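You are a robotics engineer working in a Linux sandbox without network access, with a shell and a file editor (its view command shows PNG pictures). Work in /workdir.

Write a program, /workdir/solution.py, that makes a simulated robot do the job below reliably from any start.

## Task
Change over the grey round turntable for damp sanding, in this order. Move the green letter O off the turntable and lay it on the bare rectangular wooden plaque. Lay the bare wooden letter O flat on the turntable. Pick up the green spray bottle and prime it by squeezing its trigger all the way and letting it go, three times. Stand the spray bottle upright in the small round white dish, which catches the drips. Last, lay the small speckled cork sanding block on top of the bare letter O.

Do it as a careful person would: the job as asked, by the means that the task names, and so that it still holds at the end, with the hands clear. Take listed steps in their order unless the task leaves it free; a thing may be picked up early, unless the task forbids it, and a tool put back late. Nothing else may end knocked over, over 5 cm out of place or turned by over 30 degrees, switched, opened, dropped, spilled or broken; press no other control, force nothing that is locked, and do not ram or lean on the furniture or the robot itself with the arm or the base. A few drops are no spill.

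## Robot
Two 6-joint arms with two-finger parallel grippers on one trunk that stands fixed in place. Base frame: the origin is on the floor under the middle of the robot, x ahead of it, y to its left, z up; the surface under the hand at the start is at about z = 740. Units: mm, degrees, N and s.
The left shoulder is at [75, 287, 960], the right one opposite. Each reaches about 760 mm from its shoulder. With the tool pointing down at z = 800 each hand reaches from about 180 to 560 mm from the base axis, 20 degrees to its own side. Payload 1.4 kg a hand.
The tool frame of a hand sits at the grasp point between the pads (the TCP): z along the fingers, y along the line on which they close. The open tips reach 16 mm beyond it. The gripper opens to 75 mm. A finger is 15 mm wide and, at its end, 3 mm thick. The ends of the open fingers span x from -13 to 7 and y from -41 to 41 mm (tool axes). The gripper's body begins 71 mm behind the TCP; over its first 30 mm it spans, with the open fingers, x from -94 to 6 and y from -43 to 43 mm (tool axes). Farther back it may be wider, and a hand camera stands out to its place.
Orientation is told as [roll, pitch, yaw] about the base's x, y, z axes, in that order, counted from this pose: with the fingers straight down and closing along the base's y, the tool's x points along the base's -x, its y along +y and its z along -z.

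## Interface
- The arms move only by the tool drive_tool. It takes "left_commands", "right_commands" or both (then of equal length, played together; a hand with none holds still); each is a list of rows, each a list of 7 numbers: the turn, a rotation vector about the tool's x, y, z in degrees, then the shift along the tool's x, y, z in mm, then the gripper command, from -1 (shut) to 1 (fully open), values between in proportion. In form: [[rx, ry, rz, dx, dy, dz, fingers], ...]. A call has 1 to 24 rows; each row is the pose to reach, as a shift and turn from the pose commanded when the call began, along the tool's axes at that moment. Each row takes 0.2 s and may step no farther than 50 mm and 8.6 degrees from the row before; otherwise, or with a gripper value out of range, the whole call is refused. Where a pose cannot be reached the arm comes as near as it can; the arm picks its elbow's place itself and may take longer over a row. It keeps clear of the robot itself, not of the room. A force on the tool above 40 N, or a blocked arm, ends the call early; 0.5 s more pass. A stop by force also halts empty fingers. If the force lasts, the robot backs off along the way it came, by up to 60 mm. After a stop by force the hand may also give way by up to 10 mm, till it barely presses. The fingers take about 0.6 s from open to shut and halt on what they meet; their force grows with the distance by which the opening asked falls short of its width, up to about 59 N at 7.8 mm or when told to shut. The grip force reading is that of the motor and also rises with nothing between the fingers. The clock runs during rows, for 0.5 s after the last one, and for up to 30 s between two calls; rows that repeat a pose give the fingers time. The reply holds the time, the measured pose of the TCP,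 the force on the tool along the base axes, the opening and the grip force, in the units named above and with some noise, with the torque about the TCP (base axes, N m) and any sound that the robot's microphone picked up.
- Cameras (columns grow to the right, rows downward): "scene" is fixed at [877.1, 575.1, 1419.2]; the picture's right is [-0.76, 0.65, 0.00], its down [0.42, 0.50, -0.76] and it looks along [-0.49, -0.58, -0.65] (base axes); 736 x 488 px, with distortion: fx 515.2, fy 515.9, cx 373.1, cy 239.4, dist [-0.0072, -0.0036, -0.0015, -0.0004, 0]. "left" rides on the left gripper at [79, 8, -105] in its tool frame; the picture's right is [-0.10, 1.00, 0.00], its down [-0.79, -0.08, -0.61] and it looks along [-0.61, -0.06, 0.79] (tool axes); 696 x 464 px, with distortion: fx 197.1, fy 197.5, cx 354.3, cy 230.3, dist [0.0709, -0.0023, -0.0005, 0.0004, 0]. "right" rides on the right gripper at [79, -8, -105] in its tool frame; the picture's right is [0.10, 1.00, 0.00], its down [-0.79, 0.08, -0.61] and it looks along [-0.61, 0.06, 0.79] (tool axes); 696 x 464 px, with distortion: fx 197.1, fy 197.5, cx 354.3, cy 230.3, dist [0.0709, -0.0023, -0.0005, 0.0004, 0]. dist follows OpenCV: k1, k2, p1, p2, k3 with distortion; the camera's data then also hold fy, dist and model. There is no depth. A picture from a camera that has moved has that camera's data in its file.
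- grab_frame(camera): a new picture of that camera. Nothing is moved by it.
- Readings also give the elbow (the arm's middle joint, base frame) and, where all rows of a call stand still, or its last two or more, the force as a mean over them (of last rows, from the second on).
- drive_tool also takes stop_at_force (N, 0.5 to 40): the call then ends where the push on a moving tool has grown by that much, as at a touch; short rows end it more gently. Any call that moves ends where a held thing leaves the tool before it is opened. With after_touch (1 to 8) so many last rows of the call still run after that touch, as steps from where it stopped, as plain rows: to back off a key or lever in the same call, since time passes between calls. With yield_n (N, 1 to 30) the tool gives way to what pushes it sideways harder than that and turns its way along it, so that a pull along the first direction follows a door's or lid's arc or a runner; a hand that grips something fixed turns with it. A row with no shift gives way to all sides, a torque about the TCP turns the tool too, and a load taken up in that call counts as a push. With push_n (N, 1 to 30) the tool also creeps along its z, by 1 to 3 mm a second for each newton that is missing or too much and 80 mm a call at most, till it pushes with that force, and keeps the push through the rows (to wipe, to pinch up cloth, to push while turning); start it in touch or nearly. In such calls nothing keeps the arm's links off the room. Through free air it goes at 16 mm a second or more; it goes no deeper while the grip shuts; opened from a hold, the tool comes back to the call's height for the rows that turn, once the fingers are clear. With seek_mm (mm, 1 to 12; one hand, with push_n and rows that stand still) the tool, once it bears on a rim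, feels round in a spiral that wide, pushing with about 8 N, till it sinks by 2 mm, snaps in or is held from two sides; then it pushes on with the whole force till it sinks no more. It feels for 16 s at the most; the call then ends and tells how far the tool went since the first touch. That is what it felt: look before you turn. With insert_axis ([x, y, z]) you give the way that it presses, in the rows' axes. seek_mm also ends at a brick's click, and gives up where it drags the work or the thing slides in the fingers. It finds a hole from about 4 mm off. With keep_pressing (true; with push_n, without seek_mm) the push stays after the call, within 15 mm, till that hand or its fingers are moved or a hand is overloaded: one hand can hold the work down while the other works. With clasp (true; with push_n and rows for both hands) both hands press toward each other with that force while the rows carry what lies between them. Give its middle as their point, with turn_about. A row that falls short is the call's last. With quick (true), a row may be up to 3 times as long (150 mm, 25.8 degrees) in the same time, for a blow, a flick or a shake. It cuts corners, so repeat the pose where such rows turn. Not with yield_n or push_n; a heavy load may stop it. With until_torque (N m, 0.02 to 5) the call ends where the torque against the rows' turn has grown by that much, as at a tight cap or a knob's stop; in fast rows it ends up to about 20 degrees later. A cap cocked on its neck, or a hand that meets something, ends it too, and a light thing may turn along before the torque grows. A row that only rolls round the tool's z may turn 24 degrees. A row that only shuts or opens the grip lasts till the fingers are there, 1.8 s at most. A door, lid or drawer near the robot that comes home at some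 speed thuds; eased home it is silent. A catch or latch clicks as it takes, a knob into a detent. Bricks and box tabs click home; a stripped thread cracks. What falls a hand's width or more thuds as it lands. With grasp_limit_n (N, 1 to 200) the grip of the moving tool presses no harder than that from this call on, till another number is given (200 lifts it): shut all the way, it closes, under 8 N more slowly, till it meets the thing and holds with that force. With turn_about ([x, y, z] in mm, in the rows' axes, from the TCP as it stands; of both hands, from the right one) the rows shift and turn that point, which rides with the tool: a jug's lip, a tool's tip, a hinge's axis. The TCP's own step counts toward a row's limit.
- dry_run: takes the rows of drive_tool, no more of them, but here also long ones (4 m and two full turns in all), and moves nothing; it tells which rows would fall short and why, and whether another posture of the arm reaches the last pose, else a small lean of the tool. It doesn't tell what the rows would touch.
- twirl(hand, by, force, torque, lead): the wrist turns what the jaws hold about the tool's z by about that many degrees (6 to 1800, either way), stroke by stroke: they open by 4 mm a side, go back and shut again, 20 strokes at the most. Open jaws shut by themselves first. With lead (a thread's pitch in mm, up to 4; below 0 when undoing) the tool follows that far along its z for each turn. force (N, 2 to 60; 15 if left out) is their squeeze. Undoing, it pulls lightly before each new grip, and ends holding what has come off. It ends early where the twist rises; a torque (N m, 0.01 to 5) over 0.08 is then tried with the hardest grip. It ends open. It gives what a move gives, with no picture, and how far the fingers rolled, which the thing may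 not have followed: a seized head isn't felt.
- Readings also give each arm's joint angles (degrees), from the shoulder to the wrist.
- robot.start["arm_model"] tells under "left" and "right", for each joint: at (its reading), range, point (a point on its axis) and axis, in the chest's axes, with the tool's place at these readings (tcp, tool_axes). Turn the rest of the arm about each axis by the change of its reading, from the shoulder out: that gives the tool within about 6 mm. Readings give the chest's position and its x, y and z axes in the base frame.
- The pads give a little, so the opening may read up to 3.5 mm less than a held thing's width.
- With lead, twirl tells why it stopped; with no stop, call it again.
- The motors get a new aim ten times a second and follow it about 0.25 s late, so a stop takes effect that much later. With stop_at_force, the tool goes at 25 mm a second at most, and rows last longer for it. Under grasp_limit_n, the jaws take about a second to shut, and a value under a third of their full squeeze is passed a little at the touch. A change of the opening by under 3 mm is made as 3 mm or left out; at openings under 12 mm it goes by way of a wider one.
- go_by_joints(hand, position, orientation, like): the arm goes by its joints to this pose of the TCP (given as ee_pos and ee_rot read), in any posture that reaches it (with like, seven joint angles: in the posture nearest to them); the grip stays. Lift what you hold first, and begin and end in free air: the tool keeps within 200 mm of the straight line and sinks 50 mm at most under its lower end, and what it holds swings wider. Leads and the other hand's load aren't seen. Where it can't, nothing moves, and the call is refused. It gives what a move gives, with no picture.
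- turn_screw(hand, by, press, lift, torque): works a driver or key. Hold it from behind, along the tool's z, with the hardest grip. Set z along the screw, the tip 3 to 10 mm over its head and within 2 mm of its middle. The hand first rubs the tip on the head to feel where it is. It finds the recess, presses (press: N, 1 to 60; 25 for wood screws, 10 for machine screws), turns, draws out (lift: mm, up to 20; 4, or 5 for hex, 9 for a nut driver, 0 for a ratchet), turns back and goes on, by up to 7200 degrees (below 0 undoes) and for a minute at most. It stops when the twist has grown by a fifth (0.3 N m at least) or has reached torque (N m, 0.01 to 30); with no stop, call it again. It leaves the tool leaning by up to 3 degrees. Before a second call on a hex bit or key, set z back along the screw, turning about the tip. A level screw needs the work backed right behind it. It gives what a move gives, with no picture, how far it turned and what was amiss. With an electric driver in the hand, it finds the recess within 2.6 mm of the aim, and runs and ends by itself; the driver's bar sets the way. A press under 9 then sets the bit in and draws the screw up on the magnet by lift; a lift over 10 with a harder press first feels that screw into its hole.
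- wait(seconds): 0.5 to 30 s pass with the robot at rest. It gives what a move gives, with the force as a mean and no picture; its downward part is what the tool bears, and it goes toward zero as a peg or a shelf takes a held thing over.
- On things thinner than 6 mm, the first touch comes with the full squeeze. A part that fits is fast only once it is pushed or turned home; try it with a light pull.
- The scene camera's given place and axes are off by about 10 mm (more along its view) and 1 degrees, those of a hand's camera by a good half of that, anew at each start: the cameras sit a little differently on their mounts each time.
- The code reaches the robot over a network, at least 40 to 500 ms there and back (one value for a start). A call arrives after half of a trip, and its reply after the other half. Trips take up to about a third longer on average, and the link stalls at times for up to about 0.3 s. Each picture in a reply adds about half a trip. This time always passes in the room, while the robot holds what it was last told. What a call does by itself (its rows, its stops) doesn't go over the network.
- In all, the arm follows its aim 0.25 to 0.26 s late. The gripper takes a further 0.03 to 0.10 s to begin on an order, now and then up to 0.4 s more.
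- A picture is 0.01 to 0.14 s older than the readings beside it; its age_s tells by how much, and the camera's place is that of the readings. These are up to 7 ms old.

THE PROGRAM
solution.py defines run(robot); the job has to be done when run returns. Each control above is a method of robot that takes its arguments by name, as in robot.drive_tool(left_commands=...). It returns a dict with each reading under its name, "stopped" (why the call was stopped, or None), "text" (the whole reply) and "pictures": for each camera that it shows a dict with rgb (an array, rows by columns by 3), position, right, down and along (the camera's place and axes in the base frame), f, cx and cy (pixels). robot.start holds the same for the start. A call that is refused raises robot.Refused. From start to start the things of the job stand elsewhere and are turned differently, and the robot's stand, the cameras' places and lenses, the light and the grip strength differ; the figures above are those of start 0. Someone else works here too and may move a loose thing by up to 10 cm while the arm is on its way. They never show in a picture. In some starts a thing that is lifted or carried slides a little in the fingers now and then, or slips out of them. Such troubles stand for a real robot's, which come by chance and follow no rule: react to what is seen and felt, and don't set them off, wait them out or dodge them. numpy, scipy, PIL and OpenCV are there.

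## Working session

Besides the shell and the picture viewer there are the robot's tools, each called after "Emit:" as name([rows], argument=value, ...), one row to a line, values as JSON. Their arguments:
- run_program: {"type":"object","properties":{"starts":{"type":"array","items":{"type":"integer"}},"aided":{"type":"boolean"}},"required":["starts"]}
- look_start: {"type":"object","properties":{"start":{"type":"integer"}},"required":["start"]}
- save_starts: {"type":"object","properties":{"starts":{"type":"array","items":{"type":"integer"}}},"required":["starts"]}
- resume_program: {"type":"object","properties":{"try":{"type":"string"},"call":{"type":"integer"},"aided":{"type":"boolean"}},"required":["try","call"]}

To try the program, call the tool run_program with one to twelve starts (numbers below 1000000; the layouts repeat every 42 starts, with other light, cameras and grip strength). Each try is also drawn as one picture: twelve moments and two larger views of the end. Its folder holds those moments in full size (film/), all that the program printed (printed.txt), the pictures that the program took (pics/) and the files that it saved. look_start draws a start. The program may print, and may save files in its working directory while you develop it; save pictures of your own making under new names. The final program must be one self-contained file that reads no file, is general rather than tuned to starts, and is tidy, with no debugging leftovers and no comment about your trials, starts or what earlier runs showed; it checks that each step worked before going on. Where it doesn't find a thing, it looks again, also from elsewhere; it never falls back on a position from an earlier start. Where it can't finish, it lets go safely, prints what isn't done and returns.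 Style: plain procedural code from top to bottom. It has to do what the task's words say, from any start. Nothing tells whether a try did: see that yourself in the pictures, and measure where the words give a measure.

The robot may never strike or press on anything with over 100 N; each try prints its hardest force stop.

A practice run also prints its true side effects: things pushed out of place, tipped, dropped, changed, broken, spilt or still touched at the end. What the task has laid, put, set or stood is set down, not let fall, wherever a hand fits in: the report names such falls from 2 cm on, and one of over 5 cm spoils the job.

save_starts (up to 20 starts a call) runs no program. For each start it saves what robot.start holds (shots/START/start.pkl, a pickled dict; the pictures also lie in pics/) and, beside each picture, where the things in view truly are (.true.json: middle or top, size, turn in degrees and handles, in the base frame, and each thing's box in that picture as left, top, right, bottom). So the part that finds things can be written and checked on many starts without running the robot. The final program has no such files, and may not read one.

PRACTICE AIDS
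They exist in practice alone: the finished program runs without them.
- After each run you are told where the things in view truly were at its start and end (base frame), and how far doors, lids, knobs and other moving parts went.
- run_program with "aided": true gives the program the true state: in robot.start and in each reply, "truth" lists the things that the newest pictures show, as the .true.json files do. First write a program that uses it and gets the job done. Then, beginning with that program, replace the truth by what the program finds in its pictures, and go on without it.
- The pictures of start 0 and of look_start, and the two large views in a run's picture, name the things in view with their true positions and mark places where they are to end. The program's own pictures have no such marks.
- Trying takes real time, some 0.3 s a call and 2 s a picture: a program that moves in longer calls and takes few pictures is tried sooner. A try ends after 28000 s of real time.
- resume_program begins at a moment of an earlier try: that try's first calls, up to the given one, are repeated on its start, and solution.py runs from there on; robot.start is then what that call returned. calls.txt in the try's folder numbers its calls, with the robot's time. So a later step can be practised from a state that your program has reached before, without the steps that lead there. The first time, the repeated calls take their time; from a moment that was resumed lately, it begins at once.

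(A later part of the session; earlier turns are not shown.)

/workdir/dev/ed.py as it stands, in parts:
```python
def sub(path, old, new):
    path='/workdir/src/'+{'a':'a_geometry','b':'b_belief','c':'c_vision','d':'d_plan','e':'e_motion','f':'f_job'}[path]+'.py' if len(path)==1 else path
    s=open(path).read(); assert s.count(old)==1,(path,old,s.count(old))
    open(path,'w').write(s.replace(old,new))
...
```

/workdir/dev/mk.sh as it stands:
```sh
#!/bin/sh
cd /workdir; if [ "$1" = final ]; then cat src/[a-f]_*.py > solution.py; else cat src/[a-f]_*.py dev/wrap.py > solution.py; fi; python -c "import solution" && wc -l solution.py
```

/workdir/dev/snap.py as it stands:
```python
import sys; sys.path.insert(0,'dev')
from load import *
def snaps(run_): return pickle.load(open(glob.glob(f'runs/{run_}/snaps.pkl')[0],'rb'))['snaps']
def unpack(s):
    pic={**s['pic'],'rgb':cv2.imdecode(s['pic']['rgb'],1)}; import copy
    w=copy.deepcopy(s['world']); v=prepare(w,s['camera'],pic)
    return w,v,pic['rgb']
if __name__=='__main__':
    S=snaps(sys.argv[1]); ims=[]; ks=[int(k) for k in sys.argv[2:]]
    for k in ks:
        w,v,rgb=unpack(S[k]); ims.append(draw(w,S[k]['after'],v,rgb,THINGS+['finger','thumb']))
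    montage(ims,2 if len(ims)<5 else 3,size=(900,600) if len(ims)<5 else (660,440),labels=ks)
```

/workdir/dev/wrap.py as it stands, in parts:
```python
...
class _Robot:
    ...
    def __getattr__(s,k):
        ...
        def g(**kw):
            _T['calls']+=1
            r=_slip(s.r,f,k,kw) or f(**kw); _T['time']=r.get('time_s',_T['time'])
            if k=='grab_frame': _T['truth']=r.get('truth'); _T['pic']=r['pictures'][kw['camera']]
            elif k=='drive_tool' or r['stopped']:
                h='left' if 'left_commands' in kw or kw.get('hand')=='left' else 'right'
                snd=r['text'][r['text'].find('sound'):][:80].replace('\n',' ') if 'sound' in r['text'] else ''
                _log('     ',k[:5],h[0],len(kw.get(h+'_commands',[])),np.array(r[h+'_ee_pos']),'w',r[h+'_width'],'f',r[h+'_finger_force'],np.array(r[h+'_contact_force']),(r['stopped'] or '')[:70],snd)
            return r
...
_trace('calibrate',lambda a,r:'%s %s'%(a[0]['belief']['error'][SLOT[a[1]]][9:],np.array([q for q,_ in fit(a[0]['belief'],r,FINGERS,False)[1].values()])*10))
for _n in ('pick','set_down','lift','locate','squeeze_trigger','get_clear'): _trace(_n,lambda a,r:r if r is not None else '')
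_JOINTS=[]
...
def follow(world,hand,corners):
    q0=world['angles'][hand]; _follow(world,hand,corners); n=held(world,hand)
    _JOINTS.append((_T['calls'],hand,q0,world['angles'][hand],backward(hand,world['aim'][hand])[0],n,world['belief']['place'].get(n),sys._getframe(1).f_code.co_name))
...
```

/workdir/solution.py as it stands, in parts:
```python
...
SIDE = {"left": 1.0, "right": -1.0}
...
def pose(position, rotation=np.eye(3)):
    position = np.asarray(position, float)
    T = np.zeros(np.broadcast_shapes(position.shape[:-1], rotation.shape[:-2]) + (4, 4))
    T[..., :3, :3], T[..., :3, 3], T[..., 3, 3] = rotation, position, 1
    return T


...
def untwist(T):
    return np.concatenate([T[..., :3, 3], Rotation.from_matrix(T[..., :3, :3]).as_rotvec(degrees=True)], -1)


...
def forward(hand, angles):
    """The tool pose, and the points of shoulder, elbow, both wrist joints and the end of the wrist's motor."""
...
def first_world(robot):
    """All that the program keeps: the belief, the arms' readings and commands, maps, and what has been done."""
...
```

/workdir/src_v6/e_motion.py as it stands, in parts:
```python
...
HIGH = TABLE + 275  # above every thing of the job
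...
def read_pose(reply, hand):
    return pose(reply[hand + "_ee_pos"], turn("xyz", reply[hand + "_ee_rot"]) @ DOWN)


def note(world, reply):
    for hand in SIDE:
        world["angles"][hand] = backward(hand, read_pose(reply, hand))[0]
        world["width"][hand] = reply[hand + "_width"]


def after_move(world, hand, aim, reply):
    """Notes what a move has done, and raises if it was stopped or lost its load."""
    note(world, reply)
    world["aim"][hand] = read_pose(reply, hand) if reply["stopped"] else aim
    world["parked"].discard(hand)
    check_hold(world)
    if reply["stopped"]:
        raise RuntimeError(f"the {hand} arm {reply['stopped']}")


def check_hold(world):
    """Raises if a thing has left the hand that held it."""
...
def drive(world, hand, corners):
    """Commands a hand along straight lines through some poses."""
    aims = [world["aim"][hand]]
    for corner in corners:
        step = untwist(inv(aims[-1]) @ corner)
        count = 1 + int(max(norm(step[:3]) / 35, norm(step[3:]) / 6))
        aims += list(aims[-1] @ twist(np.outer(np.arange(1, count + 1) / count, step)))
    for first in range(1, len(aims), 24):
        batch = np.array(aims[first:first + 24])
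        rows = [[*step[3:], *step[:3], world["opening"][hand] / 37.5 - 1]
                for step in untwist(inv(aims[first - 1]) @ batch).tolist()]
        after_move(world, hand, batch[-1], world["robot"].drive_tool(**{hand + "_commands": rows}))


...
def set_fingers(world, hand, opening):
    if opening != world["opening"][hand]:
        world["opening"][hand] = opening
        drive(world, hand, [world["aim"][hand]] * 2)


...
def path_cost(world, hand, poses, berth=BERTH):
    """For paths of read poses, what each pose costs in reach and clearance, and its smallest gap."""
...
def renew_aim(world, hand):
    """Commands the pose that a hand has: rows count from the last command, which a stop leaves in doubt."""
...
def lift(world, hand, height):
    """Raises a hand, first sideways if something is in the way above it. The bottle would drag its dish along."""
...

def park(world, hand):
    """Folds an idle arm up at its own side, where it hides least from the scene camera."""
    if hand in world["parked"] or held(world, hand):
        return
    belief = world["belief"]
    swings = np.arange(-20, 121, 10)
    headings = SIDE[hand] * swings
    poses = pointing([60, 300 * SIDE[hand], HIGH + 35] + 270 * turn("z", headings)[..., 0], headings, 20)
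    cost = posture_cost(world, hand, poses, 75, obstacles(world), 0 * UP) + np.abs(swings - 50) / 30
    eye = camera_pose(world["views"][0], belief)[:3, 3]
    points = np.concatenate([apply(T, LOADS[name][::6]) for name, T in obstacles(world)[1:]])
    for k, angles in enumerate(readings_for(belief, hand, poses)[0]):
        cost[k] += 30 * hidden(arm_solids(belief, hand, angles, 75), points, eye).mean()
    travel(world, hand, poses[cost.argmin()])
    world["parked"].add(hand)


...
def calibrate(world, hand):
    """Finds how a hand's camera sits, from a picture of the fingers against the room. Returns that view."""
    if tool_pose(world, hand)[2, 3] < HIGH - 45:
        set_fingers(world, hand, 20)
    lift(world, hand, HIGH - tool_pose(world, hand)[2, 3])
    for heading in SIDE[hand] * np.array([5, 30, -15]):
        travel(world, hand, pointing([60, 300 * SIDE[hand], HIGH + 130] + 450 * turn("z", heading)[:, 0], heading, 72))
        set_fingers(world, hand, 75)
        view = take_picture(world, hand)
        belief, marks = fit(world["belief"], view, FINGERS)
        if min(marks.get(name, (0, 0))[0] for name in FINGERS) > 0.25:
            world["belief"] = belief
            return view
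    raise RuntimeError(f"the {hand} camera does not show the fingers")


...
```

```bash
cd /workdir; cat src/d_plan.py
```

```text
# ---------------------------------------------------------------- clearance
# For planning, a hand is a set of balls in its tool frame: x, y, z, radius and the gap it likes.

HAND_BALLS = ([(88, y, -126, 14, 25) for y in (-7, 7)] + [(55, 0, -127, 10, 25), (20, 0, -127, 12, 25)]
              + [(-44, 0, z, 32, 30) for z in (-125, -160, -195)] + [(-78, 0, -118, 20, 25)]
              + [(x, y, -82, 24, 25) for x in (-12, -45, -78) for y in (-27, 27)])
FINGER_BALLS = [(-8, 12, -50, 15, 15), (-40, 12, -52, 15, 15), (-70, 12, -58, 15, 15), (-3, 6, -25, 9, 10),
                (-28, 6, -26, 9, 10), (1, 3, -6, 5, 7), (-15, 3, -4, 5, 7), (2, 2, 11, 4, 6), (-5, 2, 7, 4, 6)]
ARM_BALLS = [(0.6, 40), (1, 48), (1.25, 42), (1.5, 40), (1.75, 40), (2, 42), (2.5, 42), (3, 42), (3.7, 38)]
HOVER = 60
REGRASP = 6
LOADS = {name: cloud(name, 22) for name in THINGS}


def balls(belief, hand, angles, opening):
    """The middles, radii and wanted gaps of the balls that stand for a hand and its arm."""
    T, joints = true_arm(belief, hand, angles)
    fingers = [(x, side * (y + opening / 2), *others) for x, y, *others in FINGER_BALLS for side in (-1, 1)]
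    own = np.array(HAND_BALLS + fingers)
    along, radii = np.array(ARM_BALLS).T
    shares = np.maximum(0, 1 - np.abs(along[:, None] - np.arange(5)))
    return (np.concatenate([apply(T, own[:, :3]), shares @ joints], -2),
            np.r_[own[:, 3], radii], np.r_[own[:, 4], np.full(len(radii), 35)])


def obstacles(world, *ignored):
    belief = world["belief"]
    return [("stand", np.eye(4))] + [(name, T) for name, T in belief["place"].items()
                                     if name not in ignored and not belief["holder"][name]]


def other_arm(world, hand):
    other = OTHER[hand]
    load = [(name, thing_pose(world, name)) for name in THINGS if name == held(world, other)]
    return arm_solids(world["belief"], other, world["angles"][other], world["width"][other]) + load


def clutter_gap(world, points):
    """How far points are from what else stands on the table, taken as the taller the farther out it is."""
    top = TABLE + 36 + 190 * ramp(charted(world["outside"], points), 240, 560)
    return corner_distance(charted(world["clutter gap"], points), points[..., 2] - top)


def arm_gaps(world, hand, angles, opening, solids):
    """For each ball its gap to known things, table and own arm, its gap to other things, and the gap it likes."""
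    points, radii, wanted = balls(world["belief"], hand, angles, opening)
    known = np.minimum(distance(solids, points, 85), points[..., 2] - TABLE)
    count = len(HAND_BALLS)
    shoulder, upper_arm = np.array([60, 300 * SIDE[hand], 900]), points[..., -len(ARM_BALLS), None, :]
    for own in (shoulder, shoulder + 60 * UP, (shoulder + 2 * upper_arm) / 3, upper_arm):
        known[..., :count] = np.minimum(known[..., :count], norm(points[..., :count, :] - own, axis=-1) - 45)
    return known - radii, clutter_gap(world, points) - radii, wanted


def posture_cost(world, hand, poses, opening, solids, way=HOVER * UP):
    """What it costs in reach and clearance to bring a tool to each pose from a way off; inf if it can't."""
    flat = poses.reshape(-1, 4, 4)
    way = np.broadcast_to(way, poses.shape[:-2] + (3,)).reshape(-1, 3)
    cost = np.zeros(len(flat))
    for share in (0, 1):
        live = np.flatnonzero(np.isfinite(cost))
        angles, margin = readings_for(world["belief"], hand, pose(share * way[live]) @ flat[live])
        strain = 6 * ramp(margin, 22, 2) ** 2 + 16 * ramp(margin, 10, 2) + 5 * ramp(angles[:, 0], 50, 90) ** 2
        cost[live] = np.maximum(cost[live], np.where(margin > 2, strain, np.inf))
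        live, angles = live[margin > 2], angles[margin > 2]
        for part_of in np.array_split(np.arange(len(live)), 1 + len(live) // 3000):
            known, other, wanted = arm_gaps(world, hand, angles[part_of], opening, solids)
            tight = 10 * ramp(known, wanted, 2) ** 2 + 30 * ramp(known, 0.5 * wanted, 0) ** 2 * (wanted > 20)
            tight = np.where(known > 1.5, tight, np.inf).max(-1, initial=0)
            tight += 12 * (ramp(other, 0.6 * wanted, -6) ** 2).max(-1, initial=0)
            cost[live[part_of]] += tight * (1 - 0.6 * share)
    return cost.reshape(poses.shape[:-2])


def holding_cost(world, hand, poses, grasps, *conditions):
    """The posture cost of each grasp of a thing in each of some poses, reckoned a few grasps at a time."""
    batches = np.array_split(grasps, 1 + len(grasps) * len(poses) // 30000)
    return np.concatenate([posture_cost(world, hand, poses @ batch[:, None], *conditions) for batch in batches])


def resting_cost(world, name, poses, solids, wanted):
    """What it costs in clearance to lower a thing to each pose."""
    points = apply(poses, LOADS[name])
    known = np.min([distance(solids, points + height * UP, wanted).min(-1) for height in (2, 25, 50)], 0)
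    other = clutter_gap(world, points).min(-1)
    return np.where(known > 2, 12 * ramp(known, wanted, 0) ** 2, np.inf) + 14 * ramp(other, 0.6 * wanted, -8) ** 2


# ---------------------------------------------------------------- grasps and goals

def pinch(point, heading, tilt, depth):
    """The tool pose that sinks the pads to a depth round a point of a top face, and their length there."""
    T = pointing([0, 0, 0], heading, tilt)
    pad = apply(T, PAD)
    sunk = pad[:, 2] < pad[:, 2].min() + depth
    forwards = np.array([np.cos(np.radians(heading)), np.sin(np.radians(heading)), 0])
    span = pad[sunk] @ forwards
    return pose(point - forwards * (span.min() + span.max()) / 2 - (pad[:, 2].min() + depth) * UP) @ T, np.ptp(span)


PAD = np.array([(x, 0, z + 1) for z in np.arange(-45, 14.5) for x in (6, np.interp(z, *np.array(FINGER).T[:2]))])
TILTS = (-15, 0, 15, 27, 36, 42, 47, 52, 56, 60, 64)


def letter_grasps():
    """Across the wall of an O, with one finger in its hole.

    At a straight wall the hand may lean back from the O to reach farther. In a bend, fingers that
    come in flat are apt to twist it.
    """
    holds = (21, 0, 0), (15, 0, 1.5), (18, 11, 5), (15, 21, 9)
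    for end, heading, tilt, (depth, lean, cost) in product((0, 180), (90, 270), TILTS, holds):
        half = pose([0, 0, 0], turn("z", end))
        T, length = pinch([0, 0, depth / 2], heading, tilt, depth)
        cost += 1.5 * ramp(abs(tilt - 20), 20, 45)
        for y in (-16, -8, 0, 8, 16):
            if length < 60 - 2 * abs(y):
                yield half @ pose([37, y, 31 - depth / 2], turn("y", lean)) @ T, cost + (y / 16) ** 2
        for angle in range(18, 180, 18):
            if length < 26 and not lean:
                in_bend = half @ pose([0, 21, 0], turn("z", angle)) @ pose([37, 0, 31 - depth / 2])
                yield in_bend @ T, cost + 12 + 13 * ramp(tilt, 27, 56)


def block_grasps():
    """Across the block's width, best near its middle."""
    for x, heading, tilt, (depth, cost) in product((-25, -12, 0, 12, 25), (0, 180), TILTS, ((20, 0), (14, 1.5))):
        yield pinch([x, 0, 30], heading, tilt, depth)[0], (x / 18) ** 2 + cost + ramp(abs(tilt - 20), 20, 45)


def bottle_grasps():
    """Across the head, which leaves the trigger and the collar free for the other hand."""
    for x, heading, tilt in product((-14, -2, 10), (0, 180), range(-10, 76, 5)):
        yield pinch([x, 0, 223], heading, tilt, 25)[0], ((x + 2) / 10) ** 2 + 2 * ramp(abs(tilt - 30), 15, 45)


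def gather(grasps):
    return tuple(np.array(column) for column in zip(*grasps))


GRASPS = {"green O": gather(letter_grasps()), "bare O": gather(letter_grasps()), "block": gather(block_grasps()),
          "bottle": gather(bottle_grasps())}
WIDTHS = {"green O": 36, "bare O": 36, "block": 62, "bottle": 26}
OPENINGS = {"green O": 64, "bare O": 64, "block": 75, "bottle": 70}


def squared(grasps):
    """What grasps become when the closing pads have turned the thing's upright sides flat against them."""
    closing = grasps[..., :3, 1]
    righting = Rotation.from_rotvec(np.cross(closing, unit(closing * [1, 1, 0])))
    return pose(grasps[..., :3, 3], righting.as_matrix() @ grasps[..., :3, :3])


def goals(world, name, target, fine=False):
    """The poses in which a thing may be laid on its target, with what each costs.

    Far away, few are in reach. There an O may be laid at the plaque's near end, to be pushed on later.
    """
    base = world["belief"]["place"][target]
    base = pose(world["aim off"][name]) @ level(base, base[2, 3])
    step = 5 if fine or np.hypot(base[0, 3] - 60, abs(base[1, 3]) - 300) > 690 else 10
    if target == "plaque":
        along, across = np.arange(-60, 61, 12 * step / 10), np.arange(-39, 40, 3)
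    else:
        along = across = {"turntable": [-30, -15, 0, 15, 30], "bare O": [-10, 0, 10], "dish": [0]}[target]
    x, y, heading = np.meshgrid(along, across, np.arange(0, 360, step), indexing="ij")
    rotations = turn("z", heading.ravel()).reshape(x.shape + (3, 3))
    poses = base @ pose(np.stack([x, y, 0 * x + TOPS[target]], -1), rotations)
    cost = {"plaque": 7, "bare O": 1}.get(target, 0) * ramp(np.abs(heading % 180 - 90), 0, 45)
    if target == "plaque":
        steady = corner_distance(np.abs(x) - 36, np.abs(y) - 15) < 25
        cost += np.where(steady, np.minimum(x ** 2 / 100, 4 + np.abs(x) / 5) + y ** 2 / 100, np.inf)
    else:
        cost += (x ** 2 + y ** 2) / (200 if target == "turntable" else 40)
    solids = obstacles(world, name, target, *CARRIERS.get(target, ()))
    cost += [resting_cost(world, name, row, solids, 10) for row in poses]
    keep = np.isfinite(cost) & (np.argsort(np.argsort(cost, 1), 1) < 3) & (cost < cost.min() + 25)
    return poses[keep], cost[keep] - cost.min()


def free_spots(world, name):
    """Poses near the job's things at which a thing can be put down for a while, with their costs."""
    step, margin, headings = (6, 200, np.arange(0, 360, 30)) if name == "bottle" else (7, 60, np.arange(0, 180, 22.5))
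    firm = (world["outside"] < margin) & (world["off table"] < -25)
    places = FIELD[::step, ::step][firm[::step, ::step]] + TABLE * UP
    here = thing_pose(world, name)[None, :3, 3] * [1, 1, 0]
    places = np.vstack([places, here + ground(world["belief"], name, here) * UP])
    poses = pose(places[:, None], turn("z", headings))
    cost = resting_cost(world, name, poses, obstacles(world, name), 30) + 6 * ramp(poses[..., 0, 3], 260, 200)
    if name == "green O" and places[-1, 2] > TABLE + 40:
        cost[-1] = 0
    return poses[cost < 6], cost[cost < 6]


def spots_out_of_the_way(world):
    """Free spots for the bottle, which cost the more the nearer they are to the arms' ways to the other things."""
    poses, cost = free_spots(world, "bottle")
    ways = np.array([(1 - share) * np.array([60, 300 * side]) + share * thing_pose(world, name)[:2, 3]
                     for side in SIDE.values() for name in ("turntable", "plaque", "bare O")
                     for share in (0.5, 0.65, 0.8, 1)])
    cost = cost + 20 * ramp(norm(poses[:, None, :2, 3] - ways, axis=-1).min(1), 230, 60)
    cost = cost + 5 * ramp(norm(poses[:, :2, 3] - thing_pose(world, "dish")[:2, 3], axis=1), 180, 100)
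    cheapest = np.argsort(cost)[:400]
    return poses[cheapest], cost[cheapest]


def laying_cost(world, hand, name, grasps, ends):
    """What it costs to lay a thing down in each of some poses, for each grasp."""
    return holding_cost(world, hand, ends[0], grasps, OPENINGS[name] - 10, obstacles(world, name)) + ends[1]


def cheapest_laying(world, name, ends):
    """The onward cost for a plan whose end is one of some poses."""
    return lambda hand, grasps: laying_cost(world, hand, name, grasps, ends).min(1, initial=np.inf)


def plan(world, name, onward_cost):
    """The cheapest way to take a thing for its next use, at once or by way of a free spot.

    onward_cost(hand, grasps) tells what that use costs. Returns the whole cost, the hand, its grasp
    and the spot to go to first, if any.
    """
    now, solids, opening = world["belief"]["place"][name], obstacles(world, name), OPENINGS[name]
    grasps, grasp_cost = GRASPS[name]
    holds = squared(grasps)
    distrust = sum(8 * ramp(np.max(apart(grasps, failed), 0), 25, 0) for failed in world["failed grasps"][name])
    taking = {hand: grasp_cost + distrust + posture_cost(world, hand, now @ grasps, opening, solids) for hand in SIDE}
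    options = [(np.inf, None, None, None)]
    for hand in SIDE:
        able = np.flatnonzero(taking[hand] < taking[hand].min() + 40)
        if len(able):
            total = taking[hand][able] + onward_cost(hand, holds[able])
            options.append((total.min(), hand, grasps[able[total.argmin()]], None))
    spots, spot_cost = free_spots(world, name)
    if min(option[0] for option in options) > REGRASP + 4 and len(spots):
        onwards = np.full(len(spots), np.inf)
        for hand in SIDE:
            using = grasp_cost + onward_cost(hand, holds)
            able = np.argsort(using)[:60]
            total = holding_cost(world, hand, spots, grasps[able], opening, solids).T + using[able]
            onwards = np.minimum(onwards, total.min(1))
        useful = np.argsort(onwards + spot_cost)[:150]
        for hand in SIDE:
            able = np.argsort(taking[hand])[:200]
            total = holding_cost(world, hand, spots[useful], holds[able], opening, solids).T + taking[hand][able]
            total += (onwards + spot_cost)[useful, None] + REGRASP
            spot, grasp = np.unravel_index(total.argmin(), total.shape)
            options.append((total.min(), hand, grasps[able[grasp]], spots[useful[spot]]))
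    return min(options, key=lambda option: option[0])


def best_push(world, name, target):
    """The push with shut fingertips that best brings an O to its target's middle: what it gains and the hand.

    Then, in the O's frame, the tool's first and last pose and the pose that the O gets.
    """
    course, askew, tilt, length = np.array(list(product(range(0, 360, 12), range(-40, 41, 20), TILTS[3:-1],
                                                        range(18, 49, 6)))).T
    T, ahead = thing_pose(world, name), turn("z", course)[..., 0]
    wall = 65 - side_distance(SHAPES[name][0]["rows"], -65 * ahead)
    touch = pointing(21 * UP - (wall[:, None] + 12) * ahead, course + askew, tilt)
    pushed = pose(length[:, None] * ahead)
    first, last = pose(-20 * ahead) @ touch, pushed @ touch
    before, after = ((inv(thing_pose(world, target)) @ U)[..., :2, 3] ** 2 @ [1, 2] for U in (T, T @ pushed))
    gain = (before - after) / 50 - np.abs(askew) / 20
    gain -= resting_cost(world, name, T @ pushed, obstacles(world, name, target), 10)
    gains = {hand: gain - posture_cost(world, hand, T @ first, 0, obstacles(world))
             - posture_cost(world, hand, T @ last, 0, obstacles(world, name), 10 * UP) for hand in SIDE}
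    hand = max(SIDE, key=lambda arm: gains[arm].max())
    best = gains[hand].argmax()
    return gains[hand][best], hand, first[best], last[best], pushed[best]


def bottle_in_the_way(world, name, target):
    """Whether it is the bottle that makes a thing hard to bring to its target."""
    def cost(case):
        return plan(case, name, cheapest_laying(case, name, goals(case, name, target)))[0]

    usual = cost(world)
    return usual > 19 and usual > cost({**world, "belief": without(world["belief"], "bottle")}) + 8


# The squeezing hand comes from the side, with one finger before the trigger and one behind the collar.
SQUEEZES = np.array([pointing([-15.5, 0, height], heading, tilt, roll) @ pose([0, 0, 4]) for heading in (90, -90)
                     for height, tilt, roll in ((150, 90, 0), (152.5, 96, 0), (155, 102, 0), (163, 60, 180),
                                                (164, 70, 180), (165, 80, 180), (166, 90, 180))])
OPEN_HAND = np.concatenate([apply(T, cloud(shape, 8)) for shape, T in
                            finger_solids(np.eye(4), 75) + finger_solids(np.eye(4), 48) + [("palm", np.eye(4))]])
RUN_IN = 70


def priming_options(world, holder, grasps):
    """For each grasp of the bottle: the least cost of priming, the bottle's pose and the other hand's squeeze."""
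    solids = obstacles(world, "bottle")
    places = FIELD[::12, ::12][world["outside"][::12, ::12] < 300]
    places = places[(np.abs(places[:, 0] - 420) < 200) & (np.abs(places[:, 1]) < 330)]
    places = (places[:, None] + np.outer(TABLE + np.array([55, 95, 135]), UP)).reshape(-1, 3)
    poses = pose(places[:, None], turn("z", np.arange(0, 360, 15))).reshape(-1, 4, 4)
    load, middle = apply(poses, LOADS["bottle"]), poses[:, :3, 3]
    below = middle * [1, 1, 0] + (TABLE + 10) * UP
    cost = (12 * ramp(np.minimum(distance(solids, load), clutter_gap(world, load)).min(1), 40, 10) ** 2
            + 3 * ramp(np.minimum(distance(solids, below, 100), clutter_gap(world, below)), 100, 0)
            + (middle[:, 2] - TABLE) / 25 + np.maximum(charted(world["outside"], middle), 0) / 40 + poses[:, 0, 0] - 1)
    poses, cost = poses[cost < 14], cost[cost < 14]
    tools = poses[:, None] @ SQUEEZES
    cost = cost[:, None] + posture_cost(world, OTHER[holder], tools, 75, solids, -RUN_IN * tools[..., :3, 2])
    keep = np.argsort(cost.min(1))[:500]
    poses, cost = poses[keep], cost[keep]
    holding = holding_cost(world, holder, poses, grasps, WIDTHS["bottle"], solids, 10 * UP)
    gaps = np.array([distance(finger_solids(grasp, WIDTHS["bottle"]) + [("palm", grasp), ("camera", grasp)],
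                              apply(SQUEEZES, OPEN_HAND), 30).min(1) for grasp in grasps])
    total = cost + holding[..., None] + np.where(gaps > 4, 12 * ramp(gaps, 25, 0) ** 2, np.inf)[:, None]
    place, squeeze = np.unravel_index(total.reshape(len(grasps), -1).argmin(1), cost.shape)
    return total.min((1, 2)), poses[place], SQUEEZES[squeeze]
```

View /workdir/runs/048_start12/film.png

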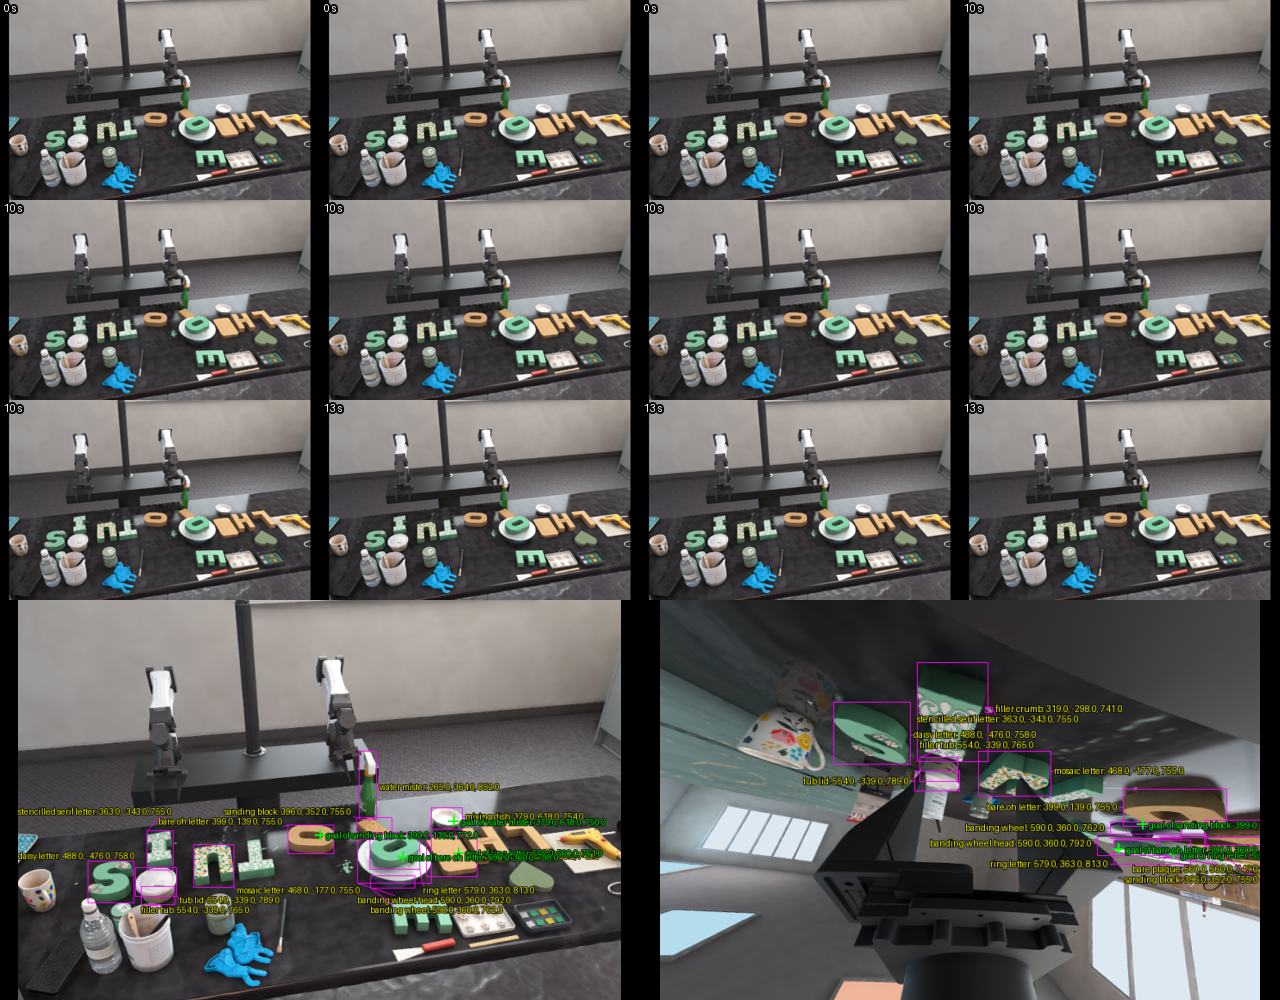

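```bash
cd /workdir; cat src/[a-f]_*.py > solution.py; cat >> solution.py <<'E'

def run(robot):
    world = first_world(robot)
    for hand in SIDE:
        T=world['aim'][hand]; q=world['angles'][hand]; print(hand,q.round(1),T[:3,3])
        def t(G):
            s=untwist(inv(T)@G); x=robot.dry_run(**{hand+'_commands':[[*s[3:],*s[:3],1]]})['text']
            return 'ok' if 'every row' in x else x[x.find('(')+7:][:55]
        for d in ([10,0,0],[30,0,0],[20,0,20],[10,0,30],[0,0,10],[0,0,40],[0,0,120],[0,20,0],[0,-20,0],[0,0,-15],[15,-15,15],[15,15,15],[30,0,120]):
            print(d,t(pose(d)@T))
        for j in range(6):
            print('joint',j,[t(forward(hand,q+s*np.eye(6)[j])[0]) for s in (-4,4)])
E

```

```text
(no output)
```

Emit:
run_program(starts=[12], aided=true)

```text
start 12: the program ran to its end; ended at 9 s after 50 calls; force stops 0; side effects: mister is still touched; picture: runs/049_start12/film.png
truly, at the start (base frame, mm): ring letter middle [579.0, 363.0, 813.0], turned 22.0 degrees; bare plaque middle [560.0, 560.0, 749.0], turned 0.0 degrees; bare oh letter middle [399.0, 139.0, 755.0], turned 164.0 degrees; banding wheel top top [590.0, 360.0, 798.0], turned -90.0 degrees; water mister middle [266.0, 372.0, 853.0], turned -1.0 degrees; small spray bottle trigger middle [236.0, 378.0, 921.0], turned to -0.0 degrees (shut 0.0, open 20.0); mixing dish middle [379.0, 618.0, 754.0], turned 7.0 degrees; sanding block middle [396.0, 352.0, 755.0], turned -157.0 degrees; filler crumb middle [319.0, -298.0, 741.0], turned -90.0 degrees; stencilled serif letter middle [363.0, -343.0, 755.0], turned -90.0 degrees; mosaic letter middle [468.0, -177.0, 755.0], turned -90.0 degrees; daisy letter middle [488.0, -476.0, 758.0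], turned -90.0 degrees; tub lid middle [554.0, -339.0, 789.0], turned -144.0 degrees; filler tub middle [554.0, -339.0, 765.0], turned -144.0 degrees; banding wheel head middle [590.0, 360.0, 792.0], turned to -0.0 degrees (shut 0.0, open 360.0); banding wheel middle [590.0, 360.0, 762.0], turned -90.0 degrees
truly, at the end (base frame, mm): ring letter middle [579.0, 363.0, 813.0], turned 22.0 degrees; bare plaque middle [560.0, 560.0, 749.0], turned 0.0 degrees; bare oh letter middle [399.0, 139.0, 755.0], turned 164.0 degrees; banding wheel top top [590.0, 360.0, 798.0], turned -90.0 degrees; water mister middle [266.0, 372.0, 853.0], turned -2.0 degrees; small spray bottle trigger middle [236.0, 378.0, 921.0], turned to -0.0 degrees (shut 0.0, open 20.0); mixing dish middle [379.0, 618.0, 754.0], turned 7.0 degrees; sanding block middle [396.0, 352.0, 755.0], turned -157.0 degrees; filler crumb middle [319.0, -298.0, 741.0], turned -90.0 degrees; stencilled serif letter middle [363.0, -343.0, 755.0], turned -90.0 degrees; mosaic letter middle [468.0, -177.0, 755.0], turned -90.0 degrees; daisy letter middle [488.0, -476.0, 758.0], turned -90.0 degrees; tub lid middle [554.0, -339.0, 789.0], turned -144.0 degrees; filler tub middle [554.0, -339.0, 765.0], turned -144.0 degrees; banding wheel head middle [590.0, 360.0, 792.0], turned to -0.0 degrees (shut 0.0, open 360.0); banding wheel middle [590.0, 360.0, 762.0], turned -90.0 degrees
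truly, parts that move: small spray bottle trigger turns from 0 (shut) to 20 (open) degrees: -0 at the start, -0 to -0 on the way, -0 at the end; banding wheel head turns from 0 (shut) to 360 (open) degrees: -0 at the start, -0 to -0 on the way, -0 at the end
left [-1.000e-01 -5.130e+01  1.636e+02  2.760e+01  8.970e+01 -1.610e+01] [245.9 311.8 876.5]
[10, 0, 0] ok
[30, 0, 0] ok
[20, 0, 20]  the arm would meet the robot's body; short by 26.0 mm 
[10, 0, 30]  the arm would meet the robot's body; short by 32.0 mm 
[0, 0, 10]  the arm would meet the robot's body; short by 10.0 mm 
[0, 0, 40]  the arm would meet the robot's body; short by 41.0 mm 
[0, 0, 120]  the arm would meet the robot's body; short by 121.0 mm
[0, 20, 0] ok
[0, -20, 0]  the arm would meet the robot's body; short by 20.0 mm 
[0, 0, -15]  the arm would meet the robot's body; short by 7.0 mm a
[15, -15, 15]  the arm would meet the robot's body; short by 25.0 mm 
[15, 15, 15] ok
[30, 0, 120]  the arm would meet the robot's body; short by 124.0 mm
joint 0 ['ok', 'ok']
joint 1 ['ok', 'ok']
joint 2 [" the arm would meet the robot's body; short by 29.0 mm ", " the arm would meet the robot's body; short by 24.0 mm "]
joint 3 ['ok', " the arm would meet the robot's body; short by 15.0 mm "]
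joint 4 ['ok', 'ok']
joint 5 ['ok', " the arm would meet the robot's body; short by 3.0 mm a"]
right [  0.2 -51.2 163.3  27.8  89.8 -16.4] [ 246.3 -311.1  877.7]
[10, 0, 0] ok
[30, 0, 0] ok
[20, 0, 20]  the arm would meet the robot's body; short by 27.0 mm 
[10, 0, 30]  the arm would meet the robot's body; short by 32.0 mm 
[0, 0, 10]  the arm would meet the robot's body; short by 10.0 mm 
[0, 0, 40]  the arm would meet the robot's body; short by 41.0 mm 
[0, 0, 120]  the arm would meet the robot's body; short by 121.0 mm
[0, 20, 0]  the arm would meet the robot's body; short by 20.0 mm 
[0, -20, 0] ok
[0, 0, -15]  the arm would meet the robot's body; short by 5.0 mm a
[15, -15, 15] ok
[15, 15, 15]  the arm would meet the robot's body; short by 26.0 mm 
[30, 0, 120]  the arm would meet the robot's body; short by 124.0 mm
joint 0 ['ok', 'ok']
joint 1 ['ok', 'ok']
joint 2 [" the arm would meet the robot's body; short by 30.0 mm ", " the arm would meet the robot's body; short by 22.0 mm "]
joint 3 ['ok', " the arm would meet the robot's body; short by 16.0 mm "]
joint 4 [" the arm would meet the robot's body; short by 4.0 mm a", 'ok']
joint 5 ['ok', " the arm would meet the robot's body; short by 3.0 mm a"]
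```

```bash
cd /workdir; python - <<'E'
import pickle,glob,numpy as np,os
for k in range(42):
    f=f'shots/{k}/start.pkl'
    if not os.path.exists(f): print(k,'-'); continue
    s=pickle.load(open(f,'rb'))
    print(k,*[f"{np.round(s[h+'_ee_pos']).tolist()} {np.round(s[h+'_joint angles']).astype(int).tolist()}" for h in('left','right')])
E
cat dev/t30.py | head -30
```

```text
0 [259.0, 86.0, 994.0] [41, 12, 0, 89, 80, 90, 41] [250.0, -477.0, 991.0] [-37, 4, 0, 98, 78, 90, -37]
1 [285.0, 172.0, 1032.0] [25, 7, 0, 86, 88, 90, 25] [272.0, -448.0, 988.0] [-30, 5, 0, 98, 77, 90, -30]
2 [262.0, 79.0, 992.0] [42, 13, 0, 88, 79, 90, 42] [253.0, -474.0, 990.0] [-36, 5, 0, 98, 78, 91, -36]
3 [288.0, 172.0, 992.0] [26, 6, 0, 96, 78, 90, 26] [268.0, -458.0, 990.0] [-32, 5, 0, 97, 78, 91, -32]
4 [295.0, 156.0, 1018.0] [27, 9, 0, 86, 84, 90, 27] [262.0, -460.0, 993.0] [-33, 4, 0, 97, 78, 90, -33]
5 [264.0, 75.0, 992.0] [42, 14, 0, 86, 80, 90, 42] [287.0, -168.0, 1012.0] [26, 7, 0, 90, 83, 89, 26]
6 [307.0, 130.0, 992.0] [30, 14, 0, 86, 79, 89, 30] [288.0, -165.0, 991.0] [26, 8, 0, 94, 79, 90, 26]
7 [268.0, 54.0, 992.0] [44, 18, 0, 81, 81, 90, 44] [334.0, -263.0, 1024.0] [6, 11, 0, 82, 86, 90, 6]
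8 [287.0, 171.0, 992.0] [25, 6, 0, 96, 78, 90, 25] [260.0, -85.0, 992.0] [41, 11, 0, 90, 78, 90, 41]
9 [302.0, 143.0, 992.0] [29, 12, 0, 89, 79, 90, 29] [253.0, -474.0, 990.0] [-36, 4, 0, 98, 78, 90, -36]
10 [309.0, 121.0, 992.0] [31, 16, 0, 84, 80, 90, 31] [260.0, -464.0, 1022.0] [-34, 5, 0, 90, 85, 90, -34]
11 [260.0, 86.0, 992.0] [41, 11, 0, 90, 79, 90, 41] [294.0, -155.0, 1031.0] [27, 10, 0, 82, 88, 90, 27]
12 [246.0, 312.0, 876.0] [0, -51, 0, 164, 28, 90, -16] [246.0, -311.0, 878.0] [0, -51, 0, 163, 28, 90, -16]
13 [274.0, 343.0, 1033.0] [-10, 0, 0, 93, 88, 89, -10] [271.0, 4.0, 992.0] [50, 30, 0, 64, 86, 90, 50]
14 [257.0, 90.0, 1024.0] [41, 11, 0, 82, 86, 90, 41] [265.0, -460.0, 990.0] [-32, 5, 0, 97, 78, 91, -32]
15 [270.0, 47.0, 992.0] [45, 19, 0, 79, 81, 90, 45] [322.0, -223.0, 991.0] [14, 10, 0, 91, 80, 90, 14]
16 [272.0, 444.0, 987.0] [-29, 5, 0, 98, 77, 90, -29] [305.0, -132.0, 992.0] [30, 13, 0, 87, 79, 90, 30]
17 [258.0, 87.0, 992.0] [41, 11, 0, 90, 79, 90, 41] [259.0, -464.0, 1024.0] [-34, 5, 0, 89, 85, 90, -34]
18 [258.0, 87.0, 1025.0] [41, 12, 0, 81, 87, 90, 41] [257.0, -469.0, 990.0] [-35, 5, 0, 98, 78, 91, -34]
19 [268.0, 49.0, 992.0] [45, 18, 0, 80, 81, 90, 44] [240.0, -487.0, 1016.0] [-40, 4, 0, 92, 84, 90, -40]
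20 [258.0, 85.0, 1018.0] [41, 12, 0, 83, 85, 90, 41] [285.0, -174.0, 992.0] [25, 5, 0, 96, 78, 90, 25]
21 [265.0, 291.0, 991.0] [2, -5, 0, 107, 78, 90, 2] [394.0, -301.0, 884.0] [0, 27, 0, 93, 60, 90, 0]
22 [262.0, 75.0, 992.0] [42, 13, 0, 87, 79, 90, 42] [289.0, -166.0, 1013.0] [26, 7, 0, 90, 83, 90, 26]
23 [311.0, 118.0, 992.0] [31, 16, 0, 83, 80, 90, 31] [309.0, -124.0, 992.0] [31, 15, 0, 85, 80, 90, 31]
24 [316.0, 112.0, 992.0] [32, 18, 0, 81, 81, 90, 32] [244.0, -483.0, 990.0] [-38, 4, 0, 98, 78, 91, -38]
25 [260.0, 87.0, 991.0] [41, 11, 0, 90, 79, 90, 41] [310.0, -122.0, 992.0] [31, 15, 0, 84, 80, 90, 31]
26 [244.0, 373.0, 1029.0] [-17, -6, 0, 99, 87, 90, -18] [397.0, -303.0, 885.0] [0, 27, 0, 93, 60, 90, 0]
27 [261.0, 80.0, 992.0] [42, 12, 0, 88, 79, 90, 42] [240.0, -488.0, 990.0] [-40, 4, 0, 98, 78, 90, -40]
28 -
29 [298.0, 148.0, 1014.0] [28, 11, 0, 85, 84, 90, 28] [258.0, -470.0, 990.0] [-35, 5, 0, 97, 78, 90, -35]
30 [313.0, 112.0, 993.0] [32, 18, 0, 81, 81, 90, 32] [252.0, -476.0, 990.0] [-36, 4, 0, 98, 77, 91, -36]
31 [299.0, 146.0, 992.0] [28, 11, 0, 90, 79, 90, 28] [269.0, -451.0, 989.0] [-31, 5, 0, 98, 78, 90, -30]
32 [294.0, 408.0, 992.0] [-21, 6, 0, 96, 78, 91, -21] [271.0, 22.0, 990.0] [52, 33, 0, 59, 88, 90, 52]
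33 [259.0, 296.0, 991.0] [1, -6, 0, 108, 78, 90, 1] [399.0, -301.0, 884.0] [0, 27, 0, 93, 60, 90, 0]
34 [252.0, 105.0, 1030.0] [40, 9, 0, 84, 88, 90, 40] [292.0, -158.0, 992.0] [27, 8, 0, 93, 79, 90, 27]
35 [315.0, 107.0, 992.0] [33, 18, 0, 80, 81, 90, 32] [259.0, -89.0, 992.0] [41, 11, 0, 90, 79, 90, 41]
36 [307.0, 300.0, 1031.0] [0, 5, 0, 88, 87, 90, 0] [298.0, -433.0, 1030.0] [-25, 10, 0, 83, 88, 90, -25]
37 [263.0, 75.0, 992.0] [42, 14, 0, 87, 80, 90, 42] [242.0, -485.0, 990.0] [-39, 4, 0, 98, 78, 91, -39]
38 [265.0, 63.0, 1022.0] [44, 17, 0, 76, 88, 90, 43] [231.0, -495.0, 990.0] [-42, 4, 0, 99, 78, 90, -42]
39 [296.0, 382.0, 992.0] [-16, 4, 0, 98, 78, 90, -16] [272.0, 11.0, 992.0] [50, 31, 0, 63, 86, 90, 50]
40 [295.0, 440.0, 991.0] [-27, 9, 0, 92, 79, 90, -27] [273.0, 16.0, 992.0] [51, 32, 0, 61, 87, 90, 51]
41 [296.0, 328.0, 992.0] [-6, 1, 0, 100, 78, 90, -6] [396.0, -302.0, 884.0] [0, 27, 0, 93, 60, 90, 0]
import sys; sys.path.insert(0,'dev')
from snap import *
def world_at(run_,k):
    D=pickle.load(open(f'runs/{run_}/snaps.pkl','rb')); s=D['snaps'][k]
    w=dict(s['world']); w.update(D['maps']); w['belief']=s['after']; w['dice']=np.random.default_rng(0)
    w.setdefault('aim off',{n:np.zeros(3) for n in THINGS}); w.setdefault('passed',set())
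    return w
def d(T):
    z=T[:3,2]; return '%s h%.0f t%.0f'%(T[:3,3],np.degrees(np.arctan2(z[1],z[0])),np.degrees(np.arccos(np.clip(-z[2],-1,1))))
if __name__=='__main__':
    w=world_at(sys.argv[1],int(sys.argv[2])); name='green O'
    for n in THINGS: T=thing_pose(w,n); print(n,T[:3,3],'%.0f'%np.degrees(np.arctan2(T[1,0],T[0,0])))
    ends=goals(w,name,'plaque'); print(len(ends[0]))
    grasps,gc=GRASPS[name]; holds=squared(grasps); now=thing_pose(w,name); solids=obstacles(w,name)
    for hand in SIDE:
        L=laying_cost(w,hand,name,holds,ends); tk=posture_cost(w,hand,now@grasps,64,solids)
        tot=L.min(1)+gc
        print(hand,'layable',np.isfinite(tot).sum(),'takeable',np.isfinite(tk).sum())
        for g in np.argsort(tot)[:400:8][:14]:
            if not np.isfinite(tot[g]): break
            e=L[g].argmin(); T=ends[0][e]@holds[g]
            a,m=readings_for(w['belief'],hand,T); a2,m2=readings_for(w['belief'],hand,raised(T,60)); k,o,wa=arm_gaps(w,hand,a,54,solids)
            print(' ',g,'gc %.1f lay %.1f endcost %.1f take %.1f'%(gc[g],L[g,e],ends[1][e],tk[g]),d(T),'O',(inv(thing_pose(w,'plaque'))@ends[0][e])[:2,3],'m %.0f %.0f gap %.0f/%d'%(m,m2,k[wa>=25].min(),k[wa>=25].argmin()))
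```

```bash
cd /workdir; cp -r src src_v7; cat dev/ed.py; python - <<'E'
import sys; sys.path.insert(0,'dev')
from ed import *
sub('e','''    """Notes what a move has done, and raises if it was stopped or lost its load."""
    note(world, reply)
    world["aim"][hand] = read_pose(reply, hand) if reply["stopped"] else aim
    world["parked"].discard(hand)
    check_hold(world)
    if reply["stopped"]:
        raise RuntimeError(f"the {hand} arm {reply['stopped']}")
''','''    """Notes what a move has done and tells whether all of it was in reach. Raises if it was stopped or lost a load."""
    note(world, reply)
    whole = not reply["stopped"] and "out of reach" not in reply["text"]
    world["aim"][hand] = aim if whole else read_pose(reply, hand)
    world["parked"].discard(hand)
    check_hold(world)
    if reply["stopped"]:
        raise RuntimeError(f"the {hand} arm {reply['stopped']}")
    return whole
''')
sub('e','''        after_move(world, hand, batch[-1], world["robot"].drive_tool(**{hand + "_commands": rows}))
''','''        if not after_move(world, hand, batch[-1], world["robot"].drive_tool(**{hand + "_commands": rows})):
            renew_aim(world, hand)
            return
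''')
sub('e','''    """Commands a hand along straight lines through some poses."""''','''    """Commands a hand along straight lines through some poses, as far as it gets."""''')
sub('e','''def park(world, hand):''','''def unfold(world, hand):
    """Swings a tightly folded arm up and out: on its way straight up, the hand would meet the upper arm."""
    swings = np.array(list(product(range(-12, 13, 3), (-4, -10, -16), [0], (-16, -24, -32), [0], [0])))
    paths = world["angles"][hand] + swings[:, None] * np.linspace(0, 1, 10)[1:, None]
    follow(world, hand, paths[path_cost(world, hand, forward(hand, paths)[0])[0].sum(1).argmin()])


def park(world, hand):''')
sub('e','''        set_fingers(world, hand, 20)
    lift(world, hand, HIGH - tool''','''        set_fingers(world, hand, 20)
    if world["angles"][hand][2] > 150:
        unfold(world, hand)
    lift(world, hand, HIGH - tool''')
s=open('dev/wrap.py').read()
s=s.replace("(r['stopped'] or '')[:70],snd)","(r['stopped'] or '')[:70],snd,*[l[:260] for l in r['text'].split('\\n') if 'reach' in l or 'short' in l])")
s=s.replace("for _n in ('pick',","for _n in ('unfold','pick',")
open('dev/wrap.py','w').write(s)
E
dev/mk.sh
```

```text
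def sub(path, old, new):
    path='/workdir/src/'+{'a':'a_geometry','b':'b_belief','c':'c_vision','d':'d_plan','e':'e_motion','f':'f_job'}[path]+'.py' if len(path)==1 else path
    s=open(path).read(); assert s.count(old)==1,(path,old,s.count(old))
    open(path,'w').write(s.replace(old,new))
def between(path, first, last, new):
    """replace from the start of `first` up to (not including) `last`"""
    path='/workdir/src/'+{'a':'a_geometry','b':'b_belief','c':'c_vision','d':'d_plan','e':'e_motion','f':'f_job'}[path]+'.py' if len(path)==1 else path
    s=open(path).read(); assert s.count(first)==1,(first,s.count(first)); i=s.index(first); j=s.index(last,i+1) if last else len(s)
    open(path,'w').write(s[:i]+new+s[j:])
2018 solution.py
```

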